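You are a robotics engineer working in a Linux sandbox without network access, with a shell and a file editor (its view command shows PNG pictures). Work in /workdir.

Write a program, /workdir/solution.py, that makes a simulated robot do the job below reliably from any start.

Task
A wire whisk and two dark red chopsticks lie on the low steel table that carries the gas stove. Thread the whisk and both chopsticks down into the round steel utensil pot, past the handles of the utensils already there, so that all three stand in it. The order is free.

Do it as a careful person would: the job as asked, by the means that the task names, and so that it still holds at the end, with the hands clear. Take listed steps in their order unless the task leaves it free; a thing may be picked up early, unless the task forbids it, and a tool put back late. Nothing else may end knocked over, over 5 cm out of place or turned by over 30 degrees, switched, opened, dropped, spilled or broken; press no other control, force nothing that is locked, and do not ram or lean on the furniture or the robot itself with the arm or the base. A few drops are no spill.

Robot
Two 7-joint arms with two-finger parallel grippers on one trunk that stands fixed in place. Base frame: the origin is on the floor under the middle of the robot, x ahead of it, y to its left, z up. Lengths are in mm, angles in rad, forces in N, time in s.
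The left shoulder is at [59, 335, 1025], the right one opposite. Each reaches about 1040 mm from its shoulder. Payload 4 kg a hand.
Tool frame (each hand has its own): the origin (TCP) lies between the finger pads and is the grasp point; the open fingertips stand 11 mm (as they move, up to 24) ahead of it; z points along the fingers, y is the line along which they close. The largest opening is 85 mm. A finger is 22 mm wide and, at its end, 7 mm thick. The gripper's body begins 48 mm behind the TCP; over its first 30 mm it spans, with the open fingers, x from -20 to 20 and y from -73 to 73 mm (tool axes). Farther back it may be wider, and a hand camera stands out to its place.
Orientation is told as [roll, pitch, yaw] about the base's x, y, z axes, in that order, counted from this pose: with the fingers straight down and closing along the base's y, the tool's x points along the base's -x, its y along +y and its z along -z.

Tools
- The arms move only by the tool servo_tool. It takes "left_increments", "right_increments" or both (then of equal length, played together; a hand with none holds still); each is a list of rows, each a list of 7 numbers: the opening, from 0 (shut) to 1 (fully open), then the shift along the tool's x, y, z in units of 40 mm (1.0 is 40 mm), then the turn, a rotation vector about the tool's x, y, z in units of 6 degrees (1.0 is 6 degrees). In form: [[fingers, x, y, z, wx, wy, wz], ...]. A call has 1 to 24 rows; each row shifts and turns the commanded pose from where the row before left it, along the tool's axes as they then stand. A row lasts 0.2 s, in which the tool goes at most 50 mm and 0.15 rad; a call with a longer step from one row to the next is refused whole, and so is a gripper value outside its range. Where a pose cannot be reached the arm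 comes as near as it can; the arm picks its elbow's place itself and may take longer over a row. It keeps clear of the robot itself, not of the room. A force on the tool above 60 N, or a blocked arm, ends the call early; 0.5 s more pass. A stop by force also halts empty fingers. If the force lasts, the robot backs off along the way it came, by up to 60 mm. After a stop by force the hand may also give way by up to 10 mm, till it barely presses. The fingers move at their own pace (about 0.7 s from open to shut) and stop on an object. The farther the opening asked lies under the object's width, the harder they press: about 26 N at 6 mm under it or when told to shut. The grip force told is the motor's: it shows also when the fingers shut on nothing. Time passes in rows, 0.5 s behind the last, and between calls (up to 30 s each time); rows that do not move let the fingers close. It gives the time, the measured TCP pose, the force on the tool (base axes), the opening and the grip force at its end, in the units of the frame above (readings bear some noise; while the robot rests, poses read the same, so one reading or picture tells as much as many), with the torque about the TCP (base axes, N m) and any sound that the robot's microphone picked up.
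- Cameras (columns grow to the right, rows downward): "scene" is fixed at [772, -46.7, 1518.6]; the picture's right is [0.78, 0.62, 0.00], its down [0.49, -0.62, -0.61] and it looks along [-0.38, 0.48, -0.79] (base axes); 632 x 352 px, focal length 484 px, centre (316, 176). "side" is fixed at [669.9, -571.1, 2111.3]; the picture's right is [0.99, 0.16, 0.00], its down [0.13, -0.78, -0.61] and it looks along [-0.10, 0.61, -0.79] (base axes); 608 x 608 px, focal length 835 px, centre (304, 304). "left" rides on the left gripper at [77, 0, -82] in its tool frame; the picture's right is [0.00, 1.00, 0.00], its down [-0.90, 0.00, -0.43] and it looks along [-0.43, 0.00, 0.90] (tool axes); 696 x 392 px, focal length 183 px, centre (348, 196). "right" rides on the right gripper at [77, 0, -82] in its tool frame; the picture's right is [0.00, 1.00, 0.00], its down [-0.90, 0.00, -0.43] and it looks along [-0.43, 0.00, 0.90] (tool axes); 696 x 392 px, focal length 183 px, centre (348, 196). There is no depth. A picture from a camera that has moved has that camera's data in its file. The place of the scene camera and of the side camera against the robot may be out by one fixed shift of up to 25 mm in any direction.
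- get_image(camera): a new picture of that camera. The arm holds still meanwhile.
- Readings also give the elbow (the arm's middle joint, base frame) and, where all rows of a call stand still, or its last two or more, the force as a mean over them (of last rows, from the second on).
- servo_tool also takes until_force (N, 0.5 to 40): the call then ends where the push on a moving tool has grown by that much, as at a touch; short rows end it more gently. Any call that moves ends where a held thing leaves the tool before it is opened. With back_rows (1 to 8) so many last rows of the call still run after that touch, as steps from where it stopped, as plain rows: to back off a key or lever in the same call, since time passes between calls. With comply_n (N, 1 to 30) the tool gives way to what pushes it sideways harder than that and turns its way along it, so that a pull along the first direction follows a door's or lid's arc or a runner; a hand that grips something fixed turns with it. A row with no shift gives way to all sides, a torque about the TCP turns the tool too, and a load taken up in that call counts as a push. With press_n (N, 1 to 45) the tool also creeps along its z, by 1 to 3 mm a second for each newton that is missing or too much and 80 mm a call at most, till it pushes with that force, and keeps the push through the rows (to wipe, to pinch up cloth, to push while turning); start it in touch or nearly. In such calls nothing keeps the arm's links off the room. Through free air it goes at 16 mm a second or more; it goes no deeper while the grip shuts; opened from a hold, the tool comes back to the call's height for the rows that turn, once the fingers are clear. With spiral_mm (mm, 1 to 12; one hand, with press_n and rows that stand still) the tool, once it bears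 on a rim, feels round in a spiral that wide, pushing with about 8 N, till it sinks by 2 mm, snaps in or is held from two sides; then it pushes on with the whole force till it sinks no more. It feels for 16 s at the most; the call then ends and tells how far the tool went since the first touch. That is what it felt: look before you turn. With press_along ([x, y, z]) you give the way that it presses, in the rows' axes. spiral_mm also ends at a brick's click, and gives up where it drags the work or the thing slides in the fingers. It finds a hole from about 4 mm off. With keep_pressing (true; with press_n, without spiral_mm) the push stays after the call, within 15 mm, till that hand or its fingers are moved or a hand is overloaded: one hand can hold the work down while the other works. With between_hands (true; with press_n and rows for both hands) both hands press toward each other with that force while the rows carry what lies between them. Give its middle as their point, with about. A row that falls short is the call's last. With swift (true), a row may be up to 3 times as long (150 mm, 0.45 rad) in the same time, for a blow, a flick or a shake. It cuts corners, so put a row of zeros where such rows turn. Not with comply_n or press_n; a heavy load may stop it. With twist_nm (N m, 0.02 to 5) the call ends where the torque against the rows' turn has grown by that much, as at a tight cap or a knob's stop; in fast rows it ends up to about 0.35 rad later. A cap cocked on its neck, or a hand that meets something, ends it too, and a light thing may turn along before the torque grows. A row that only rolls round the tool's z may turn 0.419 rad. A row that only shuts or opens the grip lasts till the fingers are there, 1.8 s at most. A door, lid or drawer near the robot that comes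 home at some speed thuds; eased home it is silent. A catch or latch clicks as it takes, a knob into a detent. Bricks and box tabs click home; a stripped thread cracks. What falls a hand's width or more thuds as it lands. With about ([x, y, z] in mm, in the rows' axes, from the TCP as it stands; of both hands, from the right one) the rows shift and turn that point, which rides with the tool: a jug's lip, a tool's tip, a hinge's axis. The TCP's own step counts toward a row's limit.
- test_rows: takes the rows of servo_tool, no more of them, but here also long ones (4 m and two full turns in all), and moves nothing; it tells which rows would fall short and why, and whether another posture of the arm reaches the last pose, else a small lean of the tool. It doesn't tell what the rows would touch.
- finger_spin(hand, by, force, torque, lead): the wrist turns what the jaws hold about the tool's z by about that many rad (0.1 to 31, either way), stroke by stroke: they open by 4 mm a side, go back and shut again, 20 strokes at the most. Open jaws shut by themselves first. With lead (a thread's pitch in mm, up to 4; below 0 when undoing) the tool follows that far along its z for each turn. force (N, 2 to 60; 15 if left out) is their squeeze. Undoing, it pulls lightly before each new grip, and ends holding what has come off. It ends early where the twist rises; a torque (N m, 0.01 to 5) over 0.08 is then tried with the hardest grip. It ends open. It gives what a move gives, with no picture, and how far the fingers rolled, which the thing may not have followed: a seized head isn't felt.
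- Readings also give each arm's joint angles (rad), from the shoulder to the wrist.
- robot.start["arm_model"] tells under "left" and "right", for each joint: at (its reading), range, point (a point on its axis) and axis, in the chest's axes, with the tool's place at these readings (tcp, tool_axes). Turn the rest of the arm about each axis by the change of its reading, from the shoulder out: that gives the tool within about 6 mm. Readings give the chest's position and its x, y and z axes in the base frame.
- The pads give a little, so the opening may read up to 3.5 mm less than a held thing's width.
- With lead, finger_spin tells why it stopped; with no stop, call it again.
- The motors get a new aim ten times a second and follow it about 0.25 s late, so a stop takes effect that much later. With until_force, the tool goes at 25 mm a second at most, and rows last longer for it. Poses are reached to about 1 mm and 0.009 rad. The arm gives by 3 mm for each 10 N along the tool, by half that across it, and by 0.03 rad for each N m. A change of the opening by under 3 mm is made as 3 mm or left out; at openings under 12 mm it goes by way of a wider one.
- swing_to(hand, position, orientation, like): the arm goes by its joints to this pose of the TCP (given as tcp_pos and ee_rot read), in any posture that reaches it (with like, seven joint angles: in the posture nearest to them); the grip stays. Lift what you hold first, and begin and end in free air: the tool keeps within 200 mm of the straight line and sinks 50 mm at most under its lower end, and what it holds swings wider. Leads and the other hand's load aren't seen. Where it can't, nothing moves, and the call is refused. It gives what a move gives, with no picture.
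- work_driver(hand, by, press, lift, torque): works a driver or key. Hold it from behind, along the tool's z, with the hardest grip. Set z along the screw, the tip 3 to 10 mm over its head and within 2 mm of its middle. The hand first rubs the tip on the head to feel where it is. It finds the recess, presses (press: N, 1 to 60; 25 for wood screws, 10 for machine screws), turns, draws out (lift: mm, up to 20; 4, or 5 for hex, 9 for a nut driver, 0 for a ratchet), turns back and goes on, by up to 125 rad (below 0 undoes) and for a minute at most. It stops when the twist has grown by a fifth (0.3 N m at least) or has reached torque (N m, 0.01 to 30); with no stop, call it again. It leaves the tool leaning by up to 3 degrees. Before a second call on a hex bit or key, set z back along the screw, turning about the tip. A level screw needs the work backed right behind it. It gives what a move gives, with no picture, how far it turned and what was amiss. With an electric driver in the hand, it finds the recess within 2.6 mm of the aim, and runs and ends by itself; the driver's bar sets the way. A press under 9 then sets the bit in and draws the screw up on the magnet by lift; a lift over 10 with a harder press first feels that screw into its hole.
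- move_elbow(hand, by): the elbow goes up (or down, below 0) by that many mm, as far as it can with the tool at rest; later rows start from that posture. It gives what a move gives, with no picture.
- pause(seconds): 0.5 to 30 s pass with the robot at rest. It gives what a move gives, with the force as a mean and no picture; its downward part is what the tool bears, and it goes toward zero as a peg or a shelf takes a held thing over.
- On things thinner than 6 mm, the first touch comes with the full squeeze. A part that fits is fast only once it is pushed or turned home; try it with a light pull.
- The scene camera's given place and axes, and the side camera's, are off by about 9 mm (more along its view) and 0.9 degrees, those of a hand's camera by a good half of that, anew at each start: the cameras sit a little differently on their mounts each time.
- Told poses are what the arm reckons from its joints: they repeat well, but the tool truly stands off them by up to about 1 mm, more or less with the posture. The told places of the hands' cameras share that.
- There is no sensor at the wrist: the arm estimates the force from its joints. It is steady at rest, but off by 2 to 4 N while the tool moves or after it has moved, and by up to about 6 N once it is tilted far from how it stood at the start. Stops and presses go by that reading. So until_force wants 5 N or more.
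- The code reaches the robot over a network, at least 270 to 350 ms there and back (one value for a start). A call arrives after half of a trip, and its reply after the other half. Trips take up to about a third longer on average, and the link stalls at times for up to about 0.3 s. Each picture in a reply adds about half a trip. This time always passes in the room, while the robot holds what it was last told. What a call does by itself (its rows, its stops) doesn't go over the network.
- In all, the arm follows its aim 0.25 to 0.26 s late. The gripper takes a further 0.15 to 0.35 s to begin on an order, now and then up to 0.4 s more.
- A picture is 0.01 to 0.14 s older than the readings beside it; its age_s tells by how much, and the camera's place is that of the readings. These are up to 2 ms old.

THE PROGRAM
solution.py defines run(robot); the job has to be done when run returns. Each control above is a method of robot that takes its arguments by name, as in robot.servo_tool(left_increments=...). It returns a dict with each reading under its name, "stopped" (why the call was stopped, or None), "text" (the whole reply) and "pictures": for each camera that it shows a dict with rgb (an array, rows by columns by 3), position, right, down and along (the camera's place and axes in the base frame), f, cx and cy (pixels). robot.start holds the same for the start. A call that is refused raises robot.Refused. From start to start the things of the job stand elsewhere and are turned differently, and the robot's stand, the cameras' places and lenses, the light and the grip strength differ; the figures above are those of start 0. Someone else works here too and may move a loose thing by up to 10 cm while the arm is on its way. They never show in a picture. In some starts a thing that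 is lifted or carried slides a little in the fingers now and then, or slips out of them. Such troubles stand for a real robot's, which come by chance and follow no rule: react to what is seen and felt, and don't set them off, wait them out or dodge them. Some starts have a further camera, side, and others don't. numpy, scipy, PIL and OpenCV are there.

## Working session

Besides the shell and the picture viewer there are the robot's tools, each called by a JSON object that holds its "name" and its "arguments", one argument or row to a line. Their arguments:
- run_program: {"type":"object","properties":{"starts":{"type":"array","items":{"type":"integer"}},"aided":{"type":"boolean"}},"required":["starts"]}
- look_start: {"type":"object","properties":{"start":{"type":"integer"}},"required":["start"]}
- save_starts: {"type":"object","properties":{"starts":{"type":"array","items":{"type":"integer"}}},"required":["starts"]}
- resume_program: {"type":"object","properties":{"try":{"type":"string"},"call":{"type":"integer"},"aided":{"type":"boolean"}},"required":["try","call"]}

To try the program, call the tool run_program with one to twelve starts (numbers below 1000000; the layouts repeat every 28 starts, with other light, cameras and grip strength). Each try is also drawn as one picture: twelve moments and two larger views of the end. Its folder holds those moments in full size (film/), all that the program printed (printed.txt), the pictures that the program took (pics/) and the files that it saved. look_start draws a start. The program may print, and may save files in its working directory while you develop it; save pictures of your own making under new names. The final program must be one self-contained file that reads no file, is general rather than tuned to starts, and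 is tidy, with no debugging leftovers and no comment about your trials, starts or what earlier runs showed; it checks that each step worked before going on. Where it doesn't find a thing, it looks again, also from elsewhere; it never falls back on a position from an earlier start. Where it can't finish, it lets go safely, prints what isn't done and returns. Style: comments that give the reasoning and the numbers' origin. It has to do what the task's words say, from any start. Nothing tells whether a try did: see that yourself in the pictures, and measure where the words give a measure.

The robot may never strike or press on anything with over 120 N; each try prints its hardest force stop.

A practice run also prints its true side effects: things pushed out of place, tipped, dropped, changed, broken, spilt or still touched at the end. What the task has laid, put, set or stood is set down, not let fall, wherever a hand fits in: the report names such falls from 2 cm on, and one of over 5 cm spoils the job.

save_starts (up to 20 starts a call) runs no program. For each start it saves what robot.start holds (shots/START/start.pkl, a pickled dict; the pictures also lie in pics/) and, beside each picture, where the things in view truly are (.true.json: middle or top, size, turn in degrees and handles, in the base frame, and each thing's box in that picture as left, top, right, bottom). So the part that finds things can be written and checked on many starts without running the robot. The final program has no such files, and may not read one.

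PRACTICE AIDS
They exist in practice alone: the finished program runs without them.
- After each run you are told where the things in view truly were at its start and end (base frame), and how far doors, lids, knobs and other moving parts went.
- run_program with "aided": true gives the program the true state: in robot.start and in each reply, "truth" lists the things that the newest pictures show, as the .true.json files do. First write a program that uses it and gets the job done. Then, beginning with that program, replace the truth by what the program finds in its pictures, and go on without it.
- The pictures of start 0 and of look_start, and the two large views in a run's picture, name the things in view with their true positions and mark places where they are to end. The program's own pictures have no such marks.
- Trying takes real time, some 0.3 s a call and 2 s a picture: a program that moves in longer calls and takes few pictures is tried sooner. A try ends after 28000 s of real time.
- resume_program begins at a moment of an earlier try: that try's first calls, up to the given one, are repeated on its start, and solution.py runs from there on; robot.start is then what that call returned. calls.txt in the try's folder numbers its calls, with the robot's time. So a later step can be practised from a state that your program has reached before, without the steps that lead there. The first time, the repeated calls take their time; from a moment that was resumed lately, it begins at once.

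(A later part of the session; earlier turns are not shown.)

```bash
cd /workdir; ls -la . src dev runs; wc -l src/*; cat src/m1_geom.py src/m2_world.py
```

```text
.:
total 124
drwxr-xr-x  9 agent agent  4096 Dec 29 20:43 .
drwxr-xr-x 22 root  root   4096 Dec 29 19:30 ..
-rw-r--r--  1 agent agent   132 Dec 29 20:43 build_aided.sh
drwxr-xr-x  2 agent agent  4096 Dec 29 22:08 dev
-rw-r--r--  1 agent agent   743 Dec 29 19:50 mont.py
drwxr-xr-x  2 agent agent  4096 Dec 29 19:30 pics
drwxr-xr-x 22 agent agent  4096 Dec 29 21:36 runs
drwxr-xr-x 42 agent agent  4096 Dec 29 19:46 shots
-rw-r--r--  1 agent agent 46528 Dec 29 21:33 solution.py
drwxr-xr-x  2 agent agent  4096 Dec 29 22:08 src
drwxr-xr-x  3 agent agent  4096 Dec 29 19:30 start0
-rw-r--r--  1 agent agent  1078 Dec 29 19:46 summ.py
-rw-r--r--  1 agent agent  1258 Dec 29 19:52 t1.py
-rw-r--r--  1 agent agent  1654 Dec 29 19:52 t2.py
-rw-r--r--  1 agent agent  1235 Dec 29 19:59 t3.py
-rw-r--r--  1 agent agent  1124 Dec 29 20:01 t4.py
-rw-r--r--  1 agent agent  1607 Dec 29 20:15 t5.py
-rw-r--r--  1 agent agent  1552 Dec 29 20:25 t6.py
drwxr-xr-x  2 agent agent  4096 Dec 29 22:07 v
-rw-r--r--  1 agent agent   656 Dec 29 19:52 zoom.py

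dev:
total 76
drwxr-xr-x 2 agent agent 4096 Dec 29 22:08 .
drwxr-xr-x 9 agent agent 4096 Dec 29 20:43 ..
-rw-r--r-- 1 agent agent 3017 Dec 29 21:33 aided.py
-rw-r--r-- 1 agent agent 1833 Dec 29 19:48 base.py
-rw-r--r-- 1 agent agent 1429 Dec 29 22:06 data.py
-rw-r--r-- 1 agent agent  792 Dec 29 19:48 e1.py
-rw-r--r-- 1 agent agent  900 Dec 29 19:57 e2.py
-rw-r--r-- 1 agent agent 1610 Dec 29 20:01 e3.py
-rw-r--r-- 1 agent agent 1236 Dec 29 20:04 e4.py
-rw-r--r-- 1 agent agent 2097 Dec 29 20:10 e5.py
-rw-r--r-- 1 agent agent  580 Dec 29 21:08 e6.py
-rw-r--r-- 1 agent agent 2769 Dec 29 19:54 kin.py
-rw-r--r-- 1 agent agent  615 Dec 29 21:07 lg.py
-rw-r--r-- 1 agent agent 1170 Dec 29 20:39 off.py
-rw-r--r-- 1 agent agent 1600 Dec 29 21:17 rec.py
-rw-r--r-- 1 agent agent 3091 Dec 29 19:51 sfm.py
-rw-r--r-- 1 agent agent 1982 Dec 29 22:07 sweep.py
-rw-r--r-- 1 agent agent  762 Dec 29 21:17 t_plan.py
-rw-r--r-- 1 agent agent  408 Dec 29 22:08 t_room.py

runs:
total 88
drwxr-xr-x 22 agent agent 4096 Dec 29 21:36 .
drwxr-xr-x  9 agent agent 4096 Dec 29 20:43 ..
drwxr-xr-x  4 agent agent 4096 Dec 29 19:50 003_start1
drwxr-xr-x  4 agent agent 4096 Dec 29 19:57 004_start1
drwxr-xr-x  4 agent agent 4096 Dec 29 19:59 005_start1
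drwxr-xr-x  4 agent agent 4096 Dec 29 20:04 006_start1
drwxr-xr-x  4 agent agent 4096 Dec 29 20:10 007_start1
drwxr-xr-x  4 agent agent 4096 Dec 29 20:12 008_start1
drwxr-xr-x  4 agent agent 4096 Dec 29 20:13 008_start12
drwxr-xr-x  4 agent agent 4096 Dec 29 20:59 009_start1
drwxr-xr-x  3 agent agent 4096 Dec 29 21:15 010_start1
drwxr-xr-x  4 agent agent 4096 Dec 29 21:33 011_start2
drwxr-xr-x  4 agent agent 4096 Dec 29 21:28 011_start3
drwxr-xr-x  4 agent agent 4096 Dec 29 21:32 011_start4
drwxr-xr-x  4 agent agent 4096 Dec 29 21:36 012_start0
drwxr-xr-x  4 agent agent 4096 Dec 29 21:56 012_start11
drwxr-xr-x  4 agent agent 4096 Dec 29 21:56 012_start13
drwxr-xr-x  4 agent agent 4096 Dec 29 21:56 012_start17
drwxr-xr-x  4 agent agent 4096 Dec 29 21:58 012_start3
drwxr-xr-x  4 agent agent 4096 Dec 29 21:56 012_start5
drwxr-xr-x  4 agent agent 4096 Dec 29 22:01 012_start6
drwxr-xr-x  4 agent agent 4096 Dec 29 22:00 012_start8

src:
total 72
drwxr-xr-x 2 agent agent  4096 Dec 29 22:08 .
drwxr-xr-x 9 agent agent  4096 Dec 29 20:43 ..
-rw-r--r-- 1 agent agent  7156 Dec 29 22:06 m1_geom.py
-rw-r--r-- 1 agent agent  5461 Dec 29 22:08 m2_world.py
-rw-r--r-- 1 agent agent 10264 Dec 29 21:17 m3_motion.py
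-rw-r--r-- 1 agent agent  9695 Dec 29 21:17 m4_plan.py
-rw-r--r-- 1 agent agent  5479 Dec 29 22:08 m5a_view.py
-rw-r--r-- 1 agent agent  3471 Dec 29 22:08 m5b_room.py
-rw-r--r-- 1 agent agent  9399 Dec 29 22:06 m6_job.py
  169 src/m1_geom.py
  118 src/m2_world.py
  202 src/m3_motion.py
  182 src/m4_plan.py
  103 src/m5a_view.py
   63 src/m5b_room.py
  214 src/m6_job.py
 1051 total
import itertools

import cv2
import numpy as np
from scipy import ndimage, optimize
from scipy.spatial.transform import Rotation

HANDS = ("left", "right")
X, Y, Z = np.eye(3)
RNG = np.random.default_rng(0)


# ---------------------------------------------------------------- geometry
# Lengths are in mm. A pose is a 4 x 4 matrix, in the base frame unless said otherwise.

def unit(v):
    v = np.asarray(v, float)
    return v / np.linalg.norm(v, axis=-1, keepdims=True)


def turn(axis, degrees):
    return Rotation.from_rotvec(unit(axis) * np.radians(degrees)).as_matrix()


def pose(rotation=np.eye(3), place=(0, 0, 0)):
    result = np.eye(4)
    result[:3, :3], result[:3, 3] = rotation, place
    return result


def upright(place, yaw):
    return pose(turn(Z, yaw), place)


def axes(z, x_hint):
    """The rotation with this z axis whose x axis is nearest to the hint."""
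    z = unit(z)
    x = unit(x_hint - z * np.dot(x_hint, z))
    return np.column_stack([x, np.cross(z, x), z])


def shifted(frame, step):
    result = np.array(frame)
    result[..., :3, 3] += step
    return result


def apply(frame, points):
    """Points of a frame (or of each frame of a stack) in the frame's parent."""
    points = np.asarray(points, float)
    if frame.ndim == 2:
        return points @ frame[:3, :3].T + frame[:3, 3]
    return points @ frame[:, :3, :3].transpose(0, 2, 1) + frame[:, None, :3, 3]


def local(frame, points):
    return (np.asarray(points, float) - frame[:3, 3]) @ frame[:3, :3]


def box_distance(points, low, high):
    out = np.maximum(np.subtract(low, points), points - np.asarray(high))
    return np.linalg.norm(np.maximum(out, 0), axis=-1) + np.minimum(out.max(-1), 0)


def drum_distance(points, centre, radius, top):
    """Distance from an upright cylinder that reaches down without end."""
    out = np.hypot(points[..., 0] - centre[0], points[..., 1] - centre[1]) - radius
    up = points[..., 2] - top
    return np.hypot(np.maximum(out, 0), np.maximum(up, 0)) + np.minimum(np.maximum(out, up), 0)


def rod_distance(points, a, b, radius):
    points, span = points - np.asarray(a), np.subtract(b, a)
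    share = np.clip(points @ span / (span @ span), 0, 1)
    return np.linalg.norm(points - share[..., None] * span, axis=-1) - radius


# ---------------------------------------------------------------- the robot's shape

TOOL_DOWN = np.diag([-1.0, 1.0, -1.0])     # the tool's axes at roll = pitch = yaw = 0
FULL_OPENING = 85.0
PAD_HALF, PAD_THICK = 11.0, 7.0

# The hand camera in the tool frame: its axes are the picture's right, its down and the view.
CAMERA = pose(axes([-0.43, 0, 0.90], Y), (77, 0, -82))


def fingertip(width):
    """How far the fingertips stand ahead of the TCP: they ride on 57.5 mm links, from
    11 mm when open to 24 mm when shut."""
    return np.sqrt(57.5 ** 2 - (width / 2 - 5.5) ** 2) - 33.0


def pad_corners(width):
    return np.array([[x, side * (width / 2 + PAD_THICK), fingertip(width)]
                     for x in (-PAD_HALF, PAD_HALF) for side in (-1, 1)])


def hand_balls(width):
    """The hand as balls (x, y, z, radius) in the tool frame, measured from its outline in
    pictures. The first four are the corners of the fingertips."""
    half, tip, share = width / 2, fingertip(width), width / FULL_OPENING
    bend = np.array([half + 25.5, tip - 51])
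    knuckle = np.array([55.3 + 6.7 * share, -63.5 - 23.5 * share])
    finger = [(7.5, half + 3.5, tip - 3.5, 3.5), (7.5, half + 5, tip - 19, 5),
              (7, half + 11, tip - 37, 8), (6, *bend, 7.5), (5, *(bend + knuckle) / 2, 8),
              (5, *knuckle, 8.5), (12, half / 2 + 12, tip / 2 - 60, 9)]
    balls = [(sx * x, sy * y, z, r) for x, y, z, r in finger for sx in (-1, 1) for sy in (-1, 1)]
    balls += [(0, 16, -88, 31), (0, -16, -88, 31), (0, 0, -122, 41), (-38, 0, -102, 21)]
    balls += [(0, 0, z, 45) for z in (-155, -190, -230, -270, -310)]
    balls += [(81, 0, -98, 27), (55, 0, -125, 22)]                  # camera and its bracket
    balls += [(62, y, -155, 25) for y in (-28, 0, 28)]              # the housing behind it
    return np.array(balls, float)


class Arm:
    """Kinematics of one arm, from the joint axes that the robot tells at the start."""

    def __init__(self, start, hand):
        model = start["arm_model"][hand]
        chest = pose(np.array(start["chest axes"], float).T, start["chest position"])
        self.at = np.array(model["at"])
        self.low, self.high = np.array(model["range"]).T
        self.points = apply(chest, model["point"])
        self.axes = unit(np.array(model["axis"]) @ chest[:3, :3].T)
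        rotation = Rotation.from_matrix(np.array(model["tool_axes"]).T).as_matrix()
        self.tool = chest @ pose(rotation, model["tcp"])
        self.cross = np.array([np.cross(np.eye(3), axis) for axis in self.axes])
        self.shoulder = self.points[1]

    def forward(self, q):
        """Tool poses, joint places and joint axes for a stack of postures."""
        angle = np.atleast_2d(q) - self.at
        n = len(angle)
        rotation, shift = np.broadcast_to(np.eye(3), (n, 3, 3)), np.zeros((n, 3))
        points, directions = np.empty((n, 7, 3)), np.empty((n, 7, 3))
        for j, cross in enumerate(self.cross):
            points[:, j] = rotation @ self.points[j] + shift
            directions[:, j] = rotation @ self.axes[j]
            a = angle[:, j, None, None]
            rotation = rotation @ (np.eye(3) + np.sin(a) * cross + (1 - np.cos(a)) * (cross @ cross))
            shift = points[:, j] - rotation @ self.points[j]
        moved = np.tile(np.eye(4), (n, 1, 1))
        moved[:, :3, :3], moved[:, :3, 3] = rotation, shift
        return moved @ self.tool, points, directions

    def inverse(self, goal, q, steps=30, margin=0.12):
        """Damped least squares from the postures q; gives postures and which of them arrived.
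        The margin keeps the joints off their stops, where rows would fall short."""
        q = np.array(np.atleast_2d(q), float)
        lever = 400.0       # weighs 400 mm like one rad
        for _ in range(steps):
            tool, points, directions = self.forward(q)
            spin = goal[..., :3, :3] @ tool[:, :3, :3].transpose(0, 2, 1)
            error = np.c_[(goal[..., :3, 3] - tool[:, :3, 3]) / lever,
                          Rotation.from_matrix(spin).as_rotvec()]
            rates = np.concatenate(
                [np.cross(directions, tool[:, None, :3, 3] - points) / lever, directions], 2)
            gram = rates.transpose(0, 2, 1) @ rates + 1e-3 * np.eye(6)
            step = (rates @ np.linalg.solve(gram, error[..., None]))[..., 0]
            step *= np.minimum(1, 0.4 / (abs(step).max(1, keepdims=True) + 1e-9))
            q = np.clip(q + step, self.low + margin, self.high - margin)
        return q, np.linalg.norm(error, axis=1) < 0.003

    def strain(self, q):
        """A cost that favours a high elbow, joints far from their stops and a bent arm."""
        elbow = self.forward(q)[1][:, 3, 2] - self.shoulder[2]
        q = np.atleast_2d(q)
        return (2 * (q / self.high) ** 10).sum(1) - elbow / 300 + 4 * np.maximum(0.7 - q[:, 3], 0)


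# ---------------------------------------------------------------- the shapes of the things
# Sizes were measured by triangulation with the hand cameras. Where the shapes stand is
# found anew in every run.
#
# The bay is the strip of table between the worktop (right) and the stove (left). Its frame
# has the origin at the table top's front right corner, x to the wall, y to the stove.

FAR = 3000
TABLE = ((0, 0, -FAR), (680, FAR, 0))
FURNITURE = [
    ((0, 0, -30), (17, FAR, 7)),                # the table's raised front lip
    ((680, -FAR, -FAR), (FAR, FAR, FAR)),       # wall
    ((-32, -FAR, 78), (680, -5, 120)),          # worktop
    ((-25, -FAR, -FAR), (680, -17, 80)),        # cabinet under it
    ((-32, -FAR, 0), (680, -290, 420)),         # whatever stands on the worktop
    ((37, 374, 0), (470, 1100, 148)),           # stove
    ((48, 366, 135), (470, 1100, 157)),         # its top plate
    ((15, 490, 0), (470, 1100, 200)),           # its knobs and pan supports
    ((130, 200, 700), (680, 1400, FAR)),        # hood
]
WOK = ((265, 545), 168, 345)                    # centre, radius, top of the lid's knob
WOK_HANDLE = ((155, 422, 245), (52, 310, 262), 16)

# The knife block in its own frame (origin under its middle): side outline (x, z), half width.
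BLOCK_OUTLINE = np.array([(-100, 0), (-100, 50), (5, 140), (100, 32), (100, 0)], float)
BLOCK_HALF = 45

# The pot in its own frame (origin under its middle); its three utensils lean toward -y.
POT_RADIUS, POT_RIM, POT_FLOOR = 60, 150, 4
UTENSILS = [((-14, -20, 115), (-30, -95, 210), 13), ((5, -25, 120), (-25, -85, 215), 13),
            ((25, -30, 130), (28, -80, 210), 13),                                   # handles
            ((-32, -100, 230), (-33, -112, 243), 42), ((28, -90, 225), (30, -110, 255), 48)]  # heads

# Radius against length, from the whisk's handle end and from the chopstick's thin end.
PROFILES = {
    "whisk": ([0, 10, 127, 140, 176, 196, 216, 237, 262, 280, 289],
              [6, 10, 10, 11, 17.3, 21, 24.5, 28, 25, 14, 3]),
    "chopstick": ([0, 220], [1.75, 3.15]),
}


class Item:
    """The whisk or a chopstick, given by the two ends of its axis in the profile's order."""

    def __init__(self, kind, first, last):
        self.kind = kind
        self.length = PROFILES[kind][0][-1]
        self.ends = np.array([first, last], float)
        self.middle = self.ends.mean(0)
        self.along = unit(self.ends[1] - self.ends[0])

    @classmethod
    def lying(cls, kind, middle, heading, table):
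        """An item at rest on the table. The whisk lies on its handle's end and on two of
        its ten wires, which lifts its axis from 9 to 30 mm."""
        half = PROFILES[kind][0][-1] / 2 * np.array([np.cos(heading), np.sin(heading)])
        low, high = (9, 30) if kind == "whisk" else PROFILES[kind][1]
        return cls(kind, [*(middle[:2] - half), table + low], [*(middle[:2] + half), table + high])

    def at(self, s):
        return self.middle + np.multiply.outer(np.asarray(s) - self.length / 2, self.along)

    def radius(self, s):
        return np.interp(s, *PROFILES[self.kind])

    def balls(self):
        s = np.linspace(3, self.length - (25 if self.kind == "whisk" else 3), 12)
        return np.c_[self.at(s), self.radius(s)]

    def rods(self):
        parts = [(3, 217, 3)]
        if self.kind == "whisk":
            parts = [(8, 150, 10), (170, 200, 19), (225, 261, 28)]
        return [(self.at(a), self.at(b), radius) for a, b, radius in parts]

    def moved(self, frame):
        return Item(self.kind, *apply(frame, self.ends))


class World:
    """What is known of the room, as a distance field."""

    def __init__(self, bay, block, pot):
        self.bay, self.block, self.pot = bay, block, pot
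        self.lying = []         # the items seen on the table
        self.standing = []      # rods round what has been put into the pot, in the pot's frame

    @property
    def table(self):
        return self.bay[2, 3]

    def block_distance(self, points):
        points = local(self.block, points)
        sides = np.diff(BLOCK_OUTLINE, axis=0)
        normals = unit(sides[:, ::-1] * [-1, 1])
        out = (points[..., ::2] @ normals.T - (BLOCK_OUTLINE[:-1] * normals).sum(1)).max(-1)
        aside = abs(points[..., 1]) - BLOCK_HALF
        return np.hypot(np.maximum(out, 0), np.maximum(aside, 0)) + np.minimum(np.maximum(out, aside), 0)

    def distance(self, points, skip=()):
        """Signed distance to the nearest thing; skip may hold "table", "pot" and items."""
        in_bay, in_pot = local(self.bay, points), local(self.pot, points)
        boxes = FURNITURE if "table" in skip else FURNITURE + [TABLE]
        parts = [box_distance(in_bay, *box) for box in boxes]
        parts += [drum_distance(in_bay, *WOK), rod_distance(in_bay, *WOK_HANDLE),
                  self.block_distance(points)]
        if "pot" not in skip:
            parts.append(drum_distance(in_pot, (0, 0), POT_RADIUS, POT_RIM))
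            parts += [rod_distance(in_pot, *rod) for rod in UTENSILS + self.standing]
        parts += [rod_distance(points, *rod)
                  for item in self.lying if item not in skip for rod in item.rods()]
        return np.min(parts, axis=0)

    def gap(self, tools, balls, skip=()):
        """The least clearance of balls that ride on the tool, for each pose of a stack."""
        return (self.distance(apply(tools, balls[:, :3]), skip) - balls[:, 3]).min(-1)
```

```bash
cd /workdir; cat src/m3_motion.py src/m4_plan.py
```

```text
# ---------------------------------------------------------------- moving

class Setback(Exception):
    """A step did not work; the hand is to be freed and the scene looked at anew."""


def other(hand):
    return HANDS[hand == "left"]


class Body:
    """The robot's controls, with the newest readings kept."""

    def __init__(self, robot):
        self.robot, self.reading = robot, robot.start
        self.arms = {hand: Arm(robot.start, hand) for hand in HANDS}
        self.opening = dict.fromkeys(HANDS, FULL_OPENING)       # as last ordered
        self.held = dict.fromkeys(HANDS)                        # an Item in the tool frame
        self.world = None

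    def tool(self, hand):
        rotation = Rotation.from_euler("xyz", self.reading[hand + "_ee_rot"]).as_matrix()
        return pose(rotation @ TOOL_DOWN, self.reading[hand + "_tcp_pos"])

    def joints(self, hand):
        return np.array(self.reading[hand + "_joint angles"])

    def width(self, hand):
        return self.reading[hand + "_width"]

    def rows(self, hand, rows, **stops):
        """Plays rows; tells why they were stopped, if they were."""
        for first in range(0, len(rows), 24):
            self.reading = self.robot.servo_tool(**{hand + "_increments": rows[first:first + 24]}, **stops)
            if self.reading["stopped"]:
                return self.reading["stopped"]
        return None

    def fingers(self, hand, opening):
        """Five still rows cover the gripper's delay and its travel."""
        self.opening[hand] = opening
        self.rows(hand, [[opening / FULL_OPENING] + [0.0] * 6] * 5)

    def follow(self, hand, goals, step, **stops):
        """Straight moves from pose to pose, in rows of at most step mm and 0.07 rad."""
        rows = []
        for now, goal in zip([self.tool(hand), *goals], goals):
            shift = goal[:3, 3] - now[:3, 3]
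            spin = Rotation.from_matrix(now[:3, :3].T @ goal[:3, :3]).as_rotvec()
            n = int(max(np.linalg.norm(shift) / step, np.linalg.norm(spin) / 0.07)) + 1
            for i in range(n):
                rotation = now[:3, :3] @ Rotation.from_rotvec(spin * i / n).as_matrix()
                rows.append([self.opening[hand] / FULL_OPENING, *(rotation.T @ shift / n / 40).tolist(),
                             *(spin / n / np.radians(6)).tolist()])
        return self.rows(hand, rows, **stops)

    def line(self, hand, goal, step=25, **stops):
        return self.follow(hand, [goal], step, **stops)

    def feel(self, hand, goal, force, expected=0, step=5):
        """Goes toward a pose until something is touched; gives the way that was left.
        The force estimate wanders by up to 4 N, so a touch with more than the expected way
        left counts only if a second push gets no farther."""
        left = np.inf
        for _ in range(10):
            stopped = self.line(hand, goal, step, until_force=force)
            before, left = left, np.linalg.norm(goal[:3, 3] - self.tool(hand)[:3, 3])
            if not stopped or left <= expected or before - left < 2 or self.lost(hand):
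                break
        return left

    def lost(self, hand):
        """Whether the fingers have shut on nothing: a chopstick's thin end reads over 2 mm."""
        return self.held[hand] is not None and self.width(hand) < 1.5

    def balls(self, hand):
        balls = hand_balls(self.width(hand))
        return balls if self.held[hand] is None else np.r_[balls, self.held[hand].balls()]

    def robot_rods(self, hand):
        """The trunk and the other arm, as rods."""
        joints = self.arms[other(hand)].forward(self.joints(other(hand)))[1][0]
        tool, shoulder = self.tool(other(hand)), self.arms[hand].shoulder
        foot = shoulder * [1, 1, 0] + [0, 0, 690]       # the beam that carries both arms
        return [(joints[1], joints[3], 60), (joints[3], joints[5], 55), (joints[5], tool[:3, 3], 50),
                (apply(tool, [30, 0, -150]), apply(tool, [30, 0, -50]), 80),
                (foot, foot * [1, -1, 1], 130), (foot, shoulder, 70), (foot * [1, -1, 1], joints[1], 70)]

    def gap(self, hand, q, balls, skip=(), alone=False):
        """Clearance of the arm and of what rides on its tool, for a stack of postures;
        alone leaves the rest of the robot out."""
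        tools, joints, _ = self.arms[hand].forward(q)
        share = np.linspace(0, 0.8, 5)[:, None]
        forearm = joints[:, 3, None] * (1 - share) + joints[:, 5, None] * share
        points = np.concatenate([apply(tools, balls[:, :3]), forearm], 1)
        parts = [self.world.distance(points, skip)]
        if not alone:
            parts += [rod_distance(points, *rod) - 30 for rod in self.robot_rods(hand)]
        return (np.min(parts, axis=0) - np.r_[balls[:, 3], [52] * 5]).min(1)

    def route(self, hand, goal, room=25):
        """Postures that lead to the goal posture with room mm to spare (less near the ends,
        if they are tight), or None. Two knots between the ends are optimised, from several
        guesses. What is carried is kept low over the bay, where it can be picked up again."""
        arm, start, balls = self.arms[hand], self.joints(hand), self.balls(hand)
        ends = np.array([start, goal])
        end_gaps, end_places = self.gap(hand, ends, balls), arm.forward(ends)[0][:, :3, 3]

        def postures(knots, count):
            knots = knots.reshape(-1, 2, 7)
            chain = np.concatenate([ends[None, :1].repeat(len(knots), 0), knots,
                                    ends[None, 1:].repeat(len(knots), 0)], 1)
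            t = np.linspace(0, 3, count)
            return np.maximum(0, 1 - abs(t[:, None] - np.arange(4))) @ chain, chain

        def shortfall(q):
            places = arm.forward(q)[0][:, :3, 3]
            away = np.linalg.norm(places[:, None] - end_places, axis=2)
            return np.minimum(room, (end_gaps + 0.15 * away).min(1)) - self.gap(hand, q, balls)

        def residuals(knots):
            q, chain = postures(knots, 31)
            n, q = len(q), q.reshape(-1, 7)
            parts = [np.maximum(shortfall(q), 0) / 4, np.diff(chain, axis=1) * [2, 2, 1.4, 1.4, .8, .8, .5]]
            if self.held[hand] is not None:
                middle = local(self.world.bay, apply(arm.forward(q)[0], [self.held[hand].middle])[:, 0])
                parts.append(np.maximum(box_distance(middle, (130, 80, 0), (450, 290, 280)), 0) / 150)
            return np.concatenate([part.reshape(n, -1) for part in parts], 1)

        def slopes(knots):
            values = residuals(knots + np.r_[np.zeros((1, 14)), 2e-3 * np.eye(14)])
            return (values[1:] - values[0]).T / 2e-3

        def clear(knots):
            return shortfall(postures(knots, 151)[0][0]).max() < 0.25 * room - 3

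        straight = (start + np.outer([1 / 3, 2 / 3], goal - start)).ravel()
        if self.held[hand] is None and clear(straight):
            return ends
        bounds = np.tile(arm.low + 0.05, 2), np.tile(arm.high - 0.05, 2)
        for spread in (0.0, 0.7, 1.0, 1.0, 1.5, 1.5, 2.0, 2.0):
            noise = RNG.normal(size=(40, 7)) * [.2, .25, .3, .35, .5, .4, .5]
            guesses = np.clip(straight + spread * np.tile(noise, 2), *bounds)[:40 if spread else 1]
            guess = guesses[np.argmin((residuals(guesses) ** 2).sum(1))]
            knots = optimize.least_squares(lambda k: residuals(k)[0], guess, slopes, bounds,
                                           max_nfev=25, ftol=0.005).x
            if clear(knots):
                return postures(knots, 4)[0][0]
        return None

    def travel(self, hand, goal):
        """Swings to a posture along a clear route, in hops of at most 0.7 rad a joint, over
        which the robot's own way between two postures stays close to the planned one."""
        route = self.route(hand, goal)
        if route is None:
            raise Setback("no clear way for the %s arm" % hand)
        for a, b in zip(route, route[1:]):
            hops = int(abs(b - a).max() / 0.7) + 1
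            for q in np.linspace(a, b, hops + 1)[1:]:
                self.swing(hand, q)

    def swing(self, hand, q):
        """One hop. Where the robot refuses it, as it may with a straight wrist, the tool follows
        the same path in rows."""
        arm = self.arms[hand]
        tool = arm.forward(q)[0][0]
        try:
            self.reading = self.robot.swing_to(
                hand=hand, position=tool[:3, 3].tolist(), like=q.tolist(),
                orientation=Rotation.from_matrix(tool[:3, :3] @ TOOL_DOWN).as_euler("xyz").tolist())
            stopped = self.reading["stopped"]
        except self.robot.Refused:
            stopped = self.follow(hand, arm.forward(np.linspace(self.joints(hand), q, 6)[1:])[0], 20)
        if stopped or self.lost(hand):
            raise Setback("a swing ended early: %s" % (stopped or "the hand is empty"))

    def best_postures(self, hand, goals, balls, skip=(), near=None, alone=False):
        """For each pose of a stack, the most comfortable clear posture and its cost
        (infinite where there is none)."""
        arm, seeds = self.arms[hand], 16
        near = self.joints(hand) if near is None else near
        toward = goals[:, :3, 3].mean(0) - arm.shoulder
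        q = [0, 0.8, 0, 1.2, 0, 0.8, 0] + RNG.uniform(-1, 1, (len(goals), seeds, 7)) * [.8, .4, 1.1, .4, 2, .8, 3]
        q[..., 0] += np.arctan2(toward[1], toward[0]) * arm.axes[0, 2]
        q[:, 0] = near
        q, arrived = arm.inverse(np.repeat(goals, seeds, 0), q.reshape(-1, 7))
        cost = arm.strain(q) + 0.15 * np.linalg.norm(q - near, axis=1)
        cost[~arrived] = np.inf
        if arrived.any():
            gap = self.gap(hand, q[arrived], balls, skip, alone)
            cost[arrived] += np.where(gap > 0, np.maximum(15 - gap, 0) / 10, np.inf)
        best = cost.reshape(-1, seeds).argmin(1) + seeds * np.arange(len(goals))
        return q[best], cost[best]

    def go(self, hand, goals, penalties=0):
        """Travels to the best of some poses."""
        q, cost = self.best_postures(hand, np.array(goals), self.balls(hand))
        if not np.isfinite(cost.min()):
            raise Setback("out of the %s arm's reach" % hand)
        self.travel(hand, q[np.argmin(cost + penalties)])


# ---------------------------------------------------------------- choosing grips

APPROACH = 90           # the straight way in and out along the fingers
OPENINGS = {"whisk": 62.0, "chopstick": 20.0}       # about 8 mm of room on either side
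GRIP_ROOM = 4           # the least clearance of the hand at a grip: twice the error of the survey

# The utensils leave a gap 36 mm wide along the pot's near wall. The slots are in the pot's
# frame: the foot on the floor, and a lean of 10 degrees away from the hand and the utensils'
# heads, so that what is let go settles out of the way. Later slots are for when one is blocked.
SLOTS = {"whisk": [(-38, 10), (-40, 0), (-34, 19), (-36, 6)],
         "chopstick": [(-42, -17), (-46, -8), (-37, -24), (-40, -12)]}
SLOT_AXIS = turn(Z, 56) @ turn(Y, 10) @ Z
HOVER = POT_RIM + 25    # the way from the floor to where the lower end is clear of the rim


def grips(item, table):
    """Tool poses that take an item near the end that will be up, as (pose, the item in the tool
    frame with its lower end first, cost). That end stays over the rim, so the hand can set the
    item down on the pot's floor. A tool pitched toward the lower end comes in from higher up."""
    if item.kind == "whisk":
        # On the neck, which wedges in the pads when it hangs. The ten wires lie 36 degrees
        # apart, and a roll of 18 degrees puts two on each pad: on one it would swivel.
        options = itertools.product([0], (200, 210), (-12, 0, 12, 24), (-18, 18, 0))
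    else:
        options = itertools.product([0, 1], (208, 198, 190), (0, 10, 20, 30, 40), [0])
    width = OPENINGS[item.kind]
    for (low, s, pitch, roll), side in itertools.product(options, (1,)):
        down = item.along * (1 if low else -1)
        across = unit(np.cross(down, Z))
        z = turn(down, roll) @ turn(across, pitch) @ np.cross(down, across)
        rotation = axes(z, down * side)
        # The pad's edge that is farthest from the lower end lies at s; it reaches as deep
        # as the table allows, but no more than 12 mm past the axis.
        edge = item.at(item.length - s if low else s)
        tool = pose(rotation, edge - rotation @ [-side * PAD_HALF, 0, fingertip(width)])
        spare = apply(tool, pad_corners(width))[:, 2].min() - table - (2 if item.kind == "whisk" else 0.5)
        tool = shifted(tool, z * min(spare / -z[2], 12))
        if item.kind == "whisk":
            cost = 2.0 * (roll == 0) + abs(pitch - 24) / 30
        else:
            cost = 2.0 * low + abs(pitch - 40) / 15 + abs(s - 203) / 25
        in_hand = item.moved(np.linalg.inv(tool))
        yield tool, Item(item.kind, *in_hand.ends[::-1]) if low else in_hand, cost


def way_in(tool, length=APPROACH, count=5):
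    """Poses along the fingers' line, from the pose itself backward."""
    return shifted(np.tile(tool, (count, 1, 1)), -np.outer(np.linspace(0, length, count), tool[:3, 2]))


def clear_grips(world, item, skip=()):
    """The grips that the hand fits in at and that lift the item freely, the best first."""
    found, skip = [], ("table", item, *skip)
    for tool, in_hand, cost in grips(item, world.table):
        way = way_in(tool)
        room = world.gap(way, hand_balls(OPENINGS[item.kind]), skip).min()
        rubbing = world.gap(way, in_hand.balls(), skip)
        if room >= GRIP_ROOM and rubbing.min() >= min(rubbing[0], 4) - 1:
            found.append((tool, in_hand, cost + max(14 - room, 0) / 4))
    return sorted(found, key=lambda grip: grip[2])


def settings(world, in_hand, slot):
    """Tool poses that stand a held item in a slot, from all sides that the hand fits in
    from, with their costs."""
    foot, up = apply(world.pot, [*slot, POT_FLOOR]), world.pot[:3, :3] @ SLOT_AXIS
    from_item = np.linalg.inv(pose(axes(in_hand.along, Z), in_hand.ends[0]))
    tools = np.array([pose(axes(up, world.pot[:3, :3] @ turn(Z, heading) @ X), foot) @ from_item
                      for heading in range(-60, 90, 10)])
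    balls = hand_balls(OPENINGS[in_hand.kind])
    room = np.min([world.gap(shifted(tools, up * d), balls) for d in np.linspace(0, HOVER, 8)], 0)
    return tools[room > 0], np.maximum(20 - room[room > 0], 0) / 4


def plan_setting(body, hand, in_hand, slot, near):
    """The best (cost, posture over the pot, tool pose in the pot) for setting a held item in, or None."""
    tools, costs = settings(body.world, in_hand, slot)
    if not len(tools):
        return None
    arm, up = body.arms[hand], body.world.pot[:3, :3] @ SLOT_AXIS
    q, strain = body.best_postures(hand, tools, hand_balls(OPENINGS[in_hand.kind]), near=near, alone=True)
    for share in (0.33, 0.67, 1):
        q, arrived = arm.inverse(shifted(tools, up * HOVER * share), q, steps=8)
        costs = np.where(arrived, costs, np.inf)
    costs = costs + strain + arm.strain(q)
    best = np.argmin(costs)
    return (costs[best], q[best], tools[best]) if np.isfinite(costs[best]) else None


def postures_before(body, hand, tools, width, skip):
    """For tool poses at the table: the postures at the start of the way in, and their costs."""
    arm = body.arms[hand]
    q, costs = body.best_postures(hand, tools, hand_balls(width), skip, alone=True)
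    q, arrived = arm.inverse(shifted(tools, -APPROACH * tools[:, :3, 2]), q, steps=10)
    return q, np.where(arrived, costs + arm.strain(q), np.inf)


def plan_pick(body, item, skip=()):
    """The best (hand, posture before the grip, index into grips) from which the item can
    also be set into the pot, or None."""
    found = clear_grips(body.world, item, skip)[:16]
    best = None
    for hand in HANDS if found else ():
        tools = np.array([grip[0] for grip in found])
        q, costs = postures_before(body, hand, tools, OPENINGS[item.kind], ("table", item, *skip))
        costs = costs + [grip[2] for grip in found]
        for i in np.argsort(costs)[:5]:
            if np.isfinite(costs[i]):
                setting = plan_setting(body, hand, found[i][1], SLOTS[item.kind][0], q[i])
                if setting and (best is None or costs[i] + setting[0] < best[0]):
                    best = costs[i] + setting[0], hand, q[i], found[i][0], found[i][1]
    return best and best[1:]


def nudges(world, item):
    """Pushes from the side, as (point on the item, way of the push, the item afterward).
    An item rests on its two ends; pushed near one, it turns about the other."""
    if item.kind == "whisk":
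        options = [(160, 10), (180, 10), (30, 237), (60, 237)]
    else:
        options = [(205, 0), (175, 0), (145, 0), (15, 220), (45, 220), (75, 220)]
    for (s, rest), side, length in itertools.product(options, (1, -1), (20, 35, 50, 65, 85)):
        point, pivot = item.at(s), item.at(rest)
        push = side * length * unit(np.cross(item.along, Z))
        angle = np.degrees(np.arctan(np.cross(point - pivot, push)[2] / (s - rest) ** 2))
        yield s, push, item.moved(upright(pivot, angle) @ pose(place=-pivot))


def pushing_tools(world, item, s, push):
    """Poses of the shut hand beside an item, 7 mm off it and 2 mm over the table, that
    stay clear through the push, with their costs. Leaning the way it pushes, the hand
    gets in beside a wall."""
    ahead = unit(push)
    corners, tools, costs = pad_corners(0), [], []
    for lean, pitch, spin in itertools.product((5, 15, 25, 35), (-25, 0, 25), range(0, 360, 45)):
        z = turn(np.cross(ahead, Z), lean).T @ turn(ahead, pitch) @ -Z
        rotation = axes(z, ahead) @ turn(Z, spin)
        tips = corners @ rotation.T
        lowest = tips[np.argmin(tips[:, 2])]
        # The leaning finger overhangs its lowest corner up to the item's height.
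        off = item.radius(s) + 7 + (item.at(s)[2] - world.table) * np.tan(np.radians(lean))
        place = item.at(s) - ahead * (off + ((tips - lowest) @ ahead).max())
        place[2] = world.table + 2
        tools.append(pose(rotation, place - lowest))
        costs.append(abs(lean - 15) / 20 + abs(pitch) / 25 + 1.5 * (spin % 90 > 0))
    tools, balls, skip = np.array(tools), hand_balls(0), ("table", item)
    room = np.min([world.gap(shifted(tools, push * share - back * tools[:, :3, 2]), balls, skip)
                   for share in (0, 0.6, 1.2) for back in (0, APPROACH / 2, APPROACH)], 0)
    fits = room >= GRIP_ROOM
    return tools[fits], (costs + np.maximum(12 - room, 0) / 3)[fits]


def plan_nudge(body, item):
    """The best (hand, posture before it, tool pose, way) of a push that leaves the item where
    it can be taken, or None."""
    world, outcomes = body.world, []
    before = world.gap(pose()[None], item.balls(), ("table", item))[0]
    for s, push, after in nudges(world, item):
        room = world.gap(pose()[None], after.balls(), ("table", item))[0]
        found = room >= min(before, 4) - 1 and clear_grips(world, after, (item,))
        if found:
            outcomes.append((found[0][2] + np.linalg.norm(push) / 100, s, push, after))
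    tried = 0
    for _, s, push, after in sorted(outcomes, key=lambda outcome: outcome[0]):
        tools, costs = pushing_tools(world, item, s, push)
        if not len(tools):
            continue
        keep = np.argsort(costs)[:24]
        options = []
        for hand in HANDS:
            q, strain = postures_before(body, hand, tools[keep], 0, ("table", item))
            i = np.argmin(strain + costs[keep])
            options.append((strain[i] + costs[keep][i], hand, q[i], tools[keep][i], push + 7 * unit(push)))
        best = min(options, key=lambda option: option[0])
        if np.isfinite(best[0]) and plan_pick(body, after, (item,)):
            return best[1:]
        tried += 1
        if tried == 10:
            break
    return None
```

```bash
cd /workdir; cat src/m5a_view.py src/m5b_room.py
```

```text
# ---------------------------------------------------------------- pictures

def finger_mask(shape, width):
    """True where a hand camera sees past its own fingers. Their outline was read from pictures,
    in px from the middle column, shut and open; it has 10 px to spare for the mount's error."""
    shut = np.array([(-5, 204), (32, 204), (52, 250), (115, 275), (260, 392), (-5, 392)])
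    wide = np.array([(62, 222), (102, 222), (160, 285), (228, 295), (320, 392), (50, 392)])
    outline = shut + (wide - shut) * min(width / FULL_OPENING, 1)
    mask = np.ones(shape, np.uint8)
    for side in (-1, 1):
        cv2.fillPoly(mask, [(outline * [side, 1] + [shape[1] / 2, 0]).astype(np.int32)], 0)
    mask[335:] = 0      # the palm
    return mask > 0


class View:
    """A picture and where it was taken from."""

    def __init__(self, picture, width=None):
        self.rgb = np.asarray(picture["rgb"], np.uint8)
        self.told = pose(axes(picture["along"], np.array(picture["right"])), picture["position"])
        self.pose = self.told
        self.focal, self.centre = picture["f"], np.array([picture["cx"], picture["cy"]]) - 0.5
        shape = self.rgb.shape[:2]
        self.free = np.ones(shape, bool) if width is None else finger_mask(shape, width)
        # On the logarithm, an edge in the shade counts as much as one in the light.
        self.log = np.log(self.rgb.astype(np.float32) + 12)
        self.grey = self.log.mean(2)
        self.fields = {}

    def pixels(self, points):
        seen = local(self.pose, points)
        depth = np.where(seen[..., 2:] > 20, seen[..., 2:], np.nan)
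        return np.nan_to_num(seen[..., :2] / depth * self.focal + self.centre, nan=-99)

    def sample(self, image, pixels):
        """An image's values between its pixels, zero outside it."""
        flat = pixels.reshape(-1, 2).astype(np.float32)
        block = np.r_[flat, np.zeros((-len(flat) % 1024, 2), np.float32)].reshape(-1, 1024, 2)
        values = cv2.remap(image, block, None, cv2.INTER_LINEAR)
        return values.reshape(-1, *image.shape[2:])[:len(flat)].reshape(pixels.shape[:-1] + image.shape[2:])

    def sees(self, points):
        return self.sample(self.free.astype(np.float32), self.pixels(points)) > 0.99

    def edges(self, blur):
        if blur not in self.fields:
            self.fields[blur] = cv2.GaussianBlur(edge_field(self.log) * self.free[..., None], (0, 0), blur)
        return self.fields[blur]

    def support(self, points, directions, blur):
        """For each point, how clearly an edge runs through it in its direction, up to 1."""
        pixels = self.pixels(points)
        run = self.pixels(points + directions) - pixels
        angle = 2 * np.arctan2(run[..., 1], run[..., 0])
        field = self.sample(self.edges(blur), pixels)
        return field[..., 0] * np.cos(angle) + field[..., 1] * np.sin(angle)


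def edge_field(image):
    """Edges of a colour image as (cos, sin) of twice their direction, which makes dark-to-light
    and light-to-dark alike. The length tends to 1 for a step well over the grain."""
    smooth = cv2.GaussianBlur(image, (0, 0), 0.8)
    gx, gy = (cv2.Sobel(smooth, cv2.CV_32F, dx, 1 - dx, scale=1 / 8) for dx in (1, 0))
    field = np.dstack([(gy * gy - gx * gx).mean(2), (-2 * gx * gy).mean(2)])
    slope = np.sqrt((gx * gx + gy * gy).mean(2))[..., None]
    return field / (slope * (slope + 0.06) + 1e-6)


def mount_error(views):
    """How a hand camera really sits against its told place, as a pose in its own frame. The arm's
    poses are good to 1 mm, so the right mount is the one under which the rays to features
    shared by two pictures meet."""
    sift, features = cv2.SIFT_create(contrastThreshold=0.015, enable_precise_upscale=True), []
    for view in views:
        spots, looks = sift.detectAndCompute(cv2.cvtColor(view.rgb, cv2.COLOR_RGB2GRAY), view.free.astype(np.uint8))
        if len(spots) > 10:
            rays = np.c_[(np.array([spot.pt for spot in spots]) - view.centre) / view.focal, np.ones(len(spots))]
            features.append((view, rays, np.sqrt(looks / (looks.sum(1, keepdims=True) + 1e-9))))

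    def mount(x):
        return pose(Rotation.from_rotvec(x[:3] * 0.01).as_matrix(), x[3:] * 4)    # in usual errors

    def misses(x, a, b, rays_a, rays_b):
        between = np.linalg.inv(a.told @ mount(x)) @ b.told @ mount(x)
        essential = np.cross(np.eye(3), unit(between[:3, 3])) @ between[:3, :3]
        line_a, line_b = rays_b @ essential.T, rays_a @ essential
        return a.focal * (rays_a * line_a).sum(1) / np.sqrt((line_a[:, :2] ** 2 + line_b[:, :2] ** 2).sum(1))

    x, pairs = np.zeros(6), []
    for (a, rays_a, looks_a), (b, rays_b, looks_b) in itertools.combinations(features, 2):
        found = [(m.queryIdx, m.trainIdx) for m, runner_up in cv2.BFMatcher().knnMatch(looks_a, looks_b, k=2)
                 if m.distance < 0.8 * runner_up.distance]
        if found and np.linalg.norm(a.told[:3, 3] - b.told[:3, 3]) > 30:
            rays = rays_a[[i for i, _ in found]], rays_b[[j for _, j in found]]
            near = abs(misses(x, a, b, *rays)) < 8
            pairs.append((a, b, rays[0][near], rays[1][near]))
    for scale in (2, 0.7, 0.3):         # px; gleams move between views and must not count
        x = optimize.least_squares(lambda x: np.concatenate([misses(x, *pair) for pair in pairs] + [0.3 * x]),
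                                   x, loss="cauchy", f_scale=scale).x
    return mount(x)


# ---------------------------------------------------------------- finding the furniture

TABLE_HEIGHT = 680      # over the floor; only the first, rough search relies on it

# Edges that show clearly in pictures, in each shape's own frame.
BAY_EDGES = [
    ((-30, -6, 117), (650, -6, 117)), ((0, -50, 116), (650, -50, 116)),     # worktop: side, seam
    ((-30, -5, 78), (600, -5, 78)), ((-32, -450, 117), (-32, -6, 117)),     # lower side, front
    ((-1, -450, 116), (-1, -6, 116)),                                       # front seam
    ((0, 3, 0), (650, 3, 0)), ((680, 3, 0), (680, 400, 0)),                 # table: side, back
    ((2, 3, 5), (2, 600, 5)), ((15, 3, 4), (15, 375, 4)),                   # lip
    ((55, 367, 149), (460, 367, 149)), ((40, 375, 38), (460, 375, 38)),     # stove: side
    ((51, 370, 154), (51, 800, 154)), ((462, 370, 154), (462, 500, 154)),   # front, back
]
BLOCK_EDGES = [((x, -BLOCK_HALF, z), (x, BLOCK_HALF, z)) for x, z in BLOCK_OUTLINE[:3]] + [
    ((a[0], y, a[1]), (b[0], y, b[1])) for a, b in zip(BLOCK_OUTLINE, BLOCK_OUTLINE[1:4])
    for y in (-BLOCK_HALF, BLOCK_HALF)]
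RIM = [turn(Z, angle) @ [POT_RADIUS - 2, 0, POT_RIM] for angle in range(0, 361, 10)]
POT_EDGES = list(zip(RIM, RIM[1:]))


def edge_points(edges, spacing):
    """Points along edges, and the edges' directions there."""
    points, directions = [], []
    for a, b in np.array(edges, float):
        n = int(np.linalg.norm(b - a) / spacing) + 1
        points += [a + (b - a) * (i + 0.5) / n for i in range(n)]
        directions += [unit(b - a)] * n
    return np.array(points), np.array(directions)


def ground(frame, xs, ys, z):
    """A level grid of points, x down the rows and y along them."""
    return apply(frame, np.stack(np.broadcast_arrays(xs[:, None], ys, z), -1))


def rough_bay(views):
    """The bay's pose to about 15 mm, by trying all places and headings in front of the robot:
    the pictures are laid flat at each edge's height, where the edges must line up."""
    cell, reach = 8, 125                                     # reach: the longest edge, in cells
    xs, ys = np.arange(-1000, 2000, cell / 2), np.arange(-2000, 1700, cell / 2)
    points, directions = edge_points(BAY_EDGES, 40)
    levels = np.round(points[:, 2] / 38).astype(int)         # the edges lie near five heights
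    fields = []
    for level in range(5):
        grid, field = ground(pose(), xs, ys, TABLE_HEIGHT + 38 * level), 0
        for view in views:
            seen = cv2.erode(view.sees(grid).astype(np.float32), np.ones((7, 7)))
            field = field + edge_field(view.sample(view.log, view.pixels(grid))) * seen[..., None]
        fields.append(cv2.GaussianBlur(field, (0, 0), 2)[::2, ::2])
    rows, columns = np.subtract(fields[0].shape[:2], 2 * reach)
    best = -np.inf, None
    for yaw in np.arange(-90, 90, 1.5):
        cells = np.round(points @ turn(Z, yaw).T / cell).astype(int) + reach
        along_x = [f[..., 0] * -np.cos(np.radians(2 * yaw)) + f[..., 1] * np.sin(np.radians(2 * yaw)) for f in fields]
        score = sum(along_x[level][i:i + rows, j:j + columns] * (1 if direction[0] else -1)
                    for (i, j, _), level, direction in zip(cells, levels, directions))
        i, j = np.unravel_index(np.argmax(score), score.shape)
        if score[i, j] > best[0]:
            best = score[i, j], upright((xs[2 * (i + reach)], ys[2 * (j + reach)], TABLE_HEIGHT), yaw)
    return best[1], best[0] / len(points)
```

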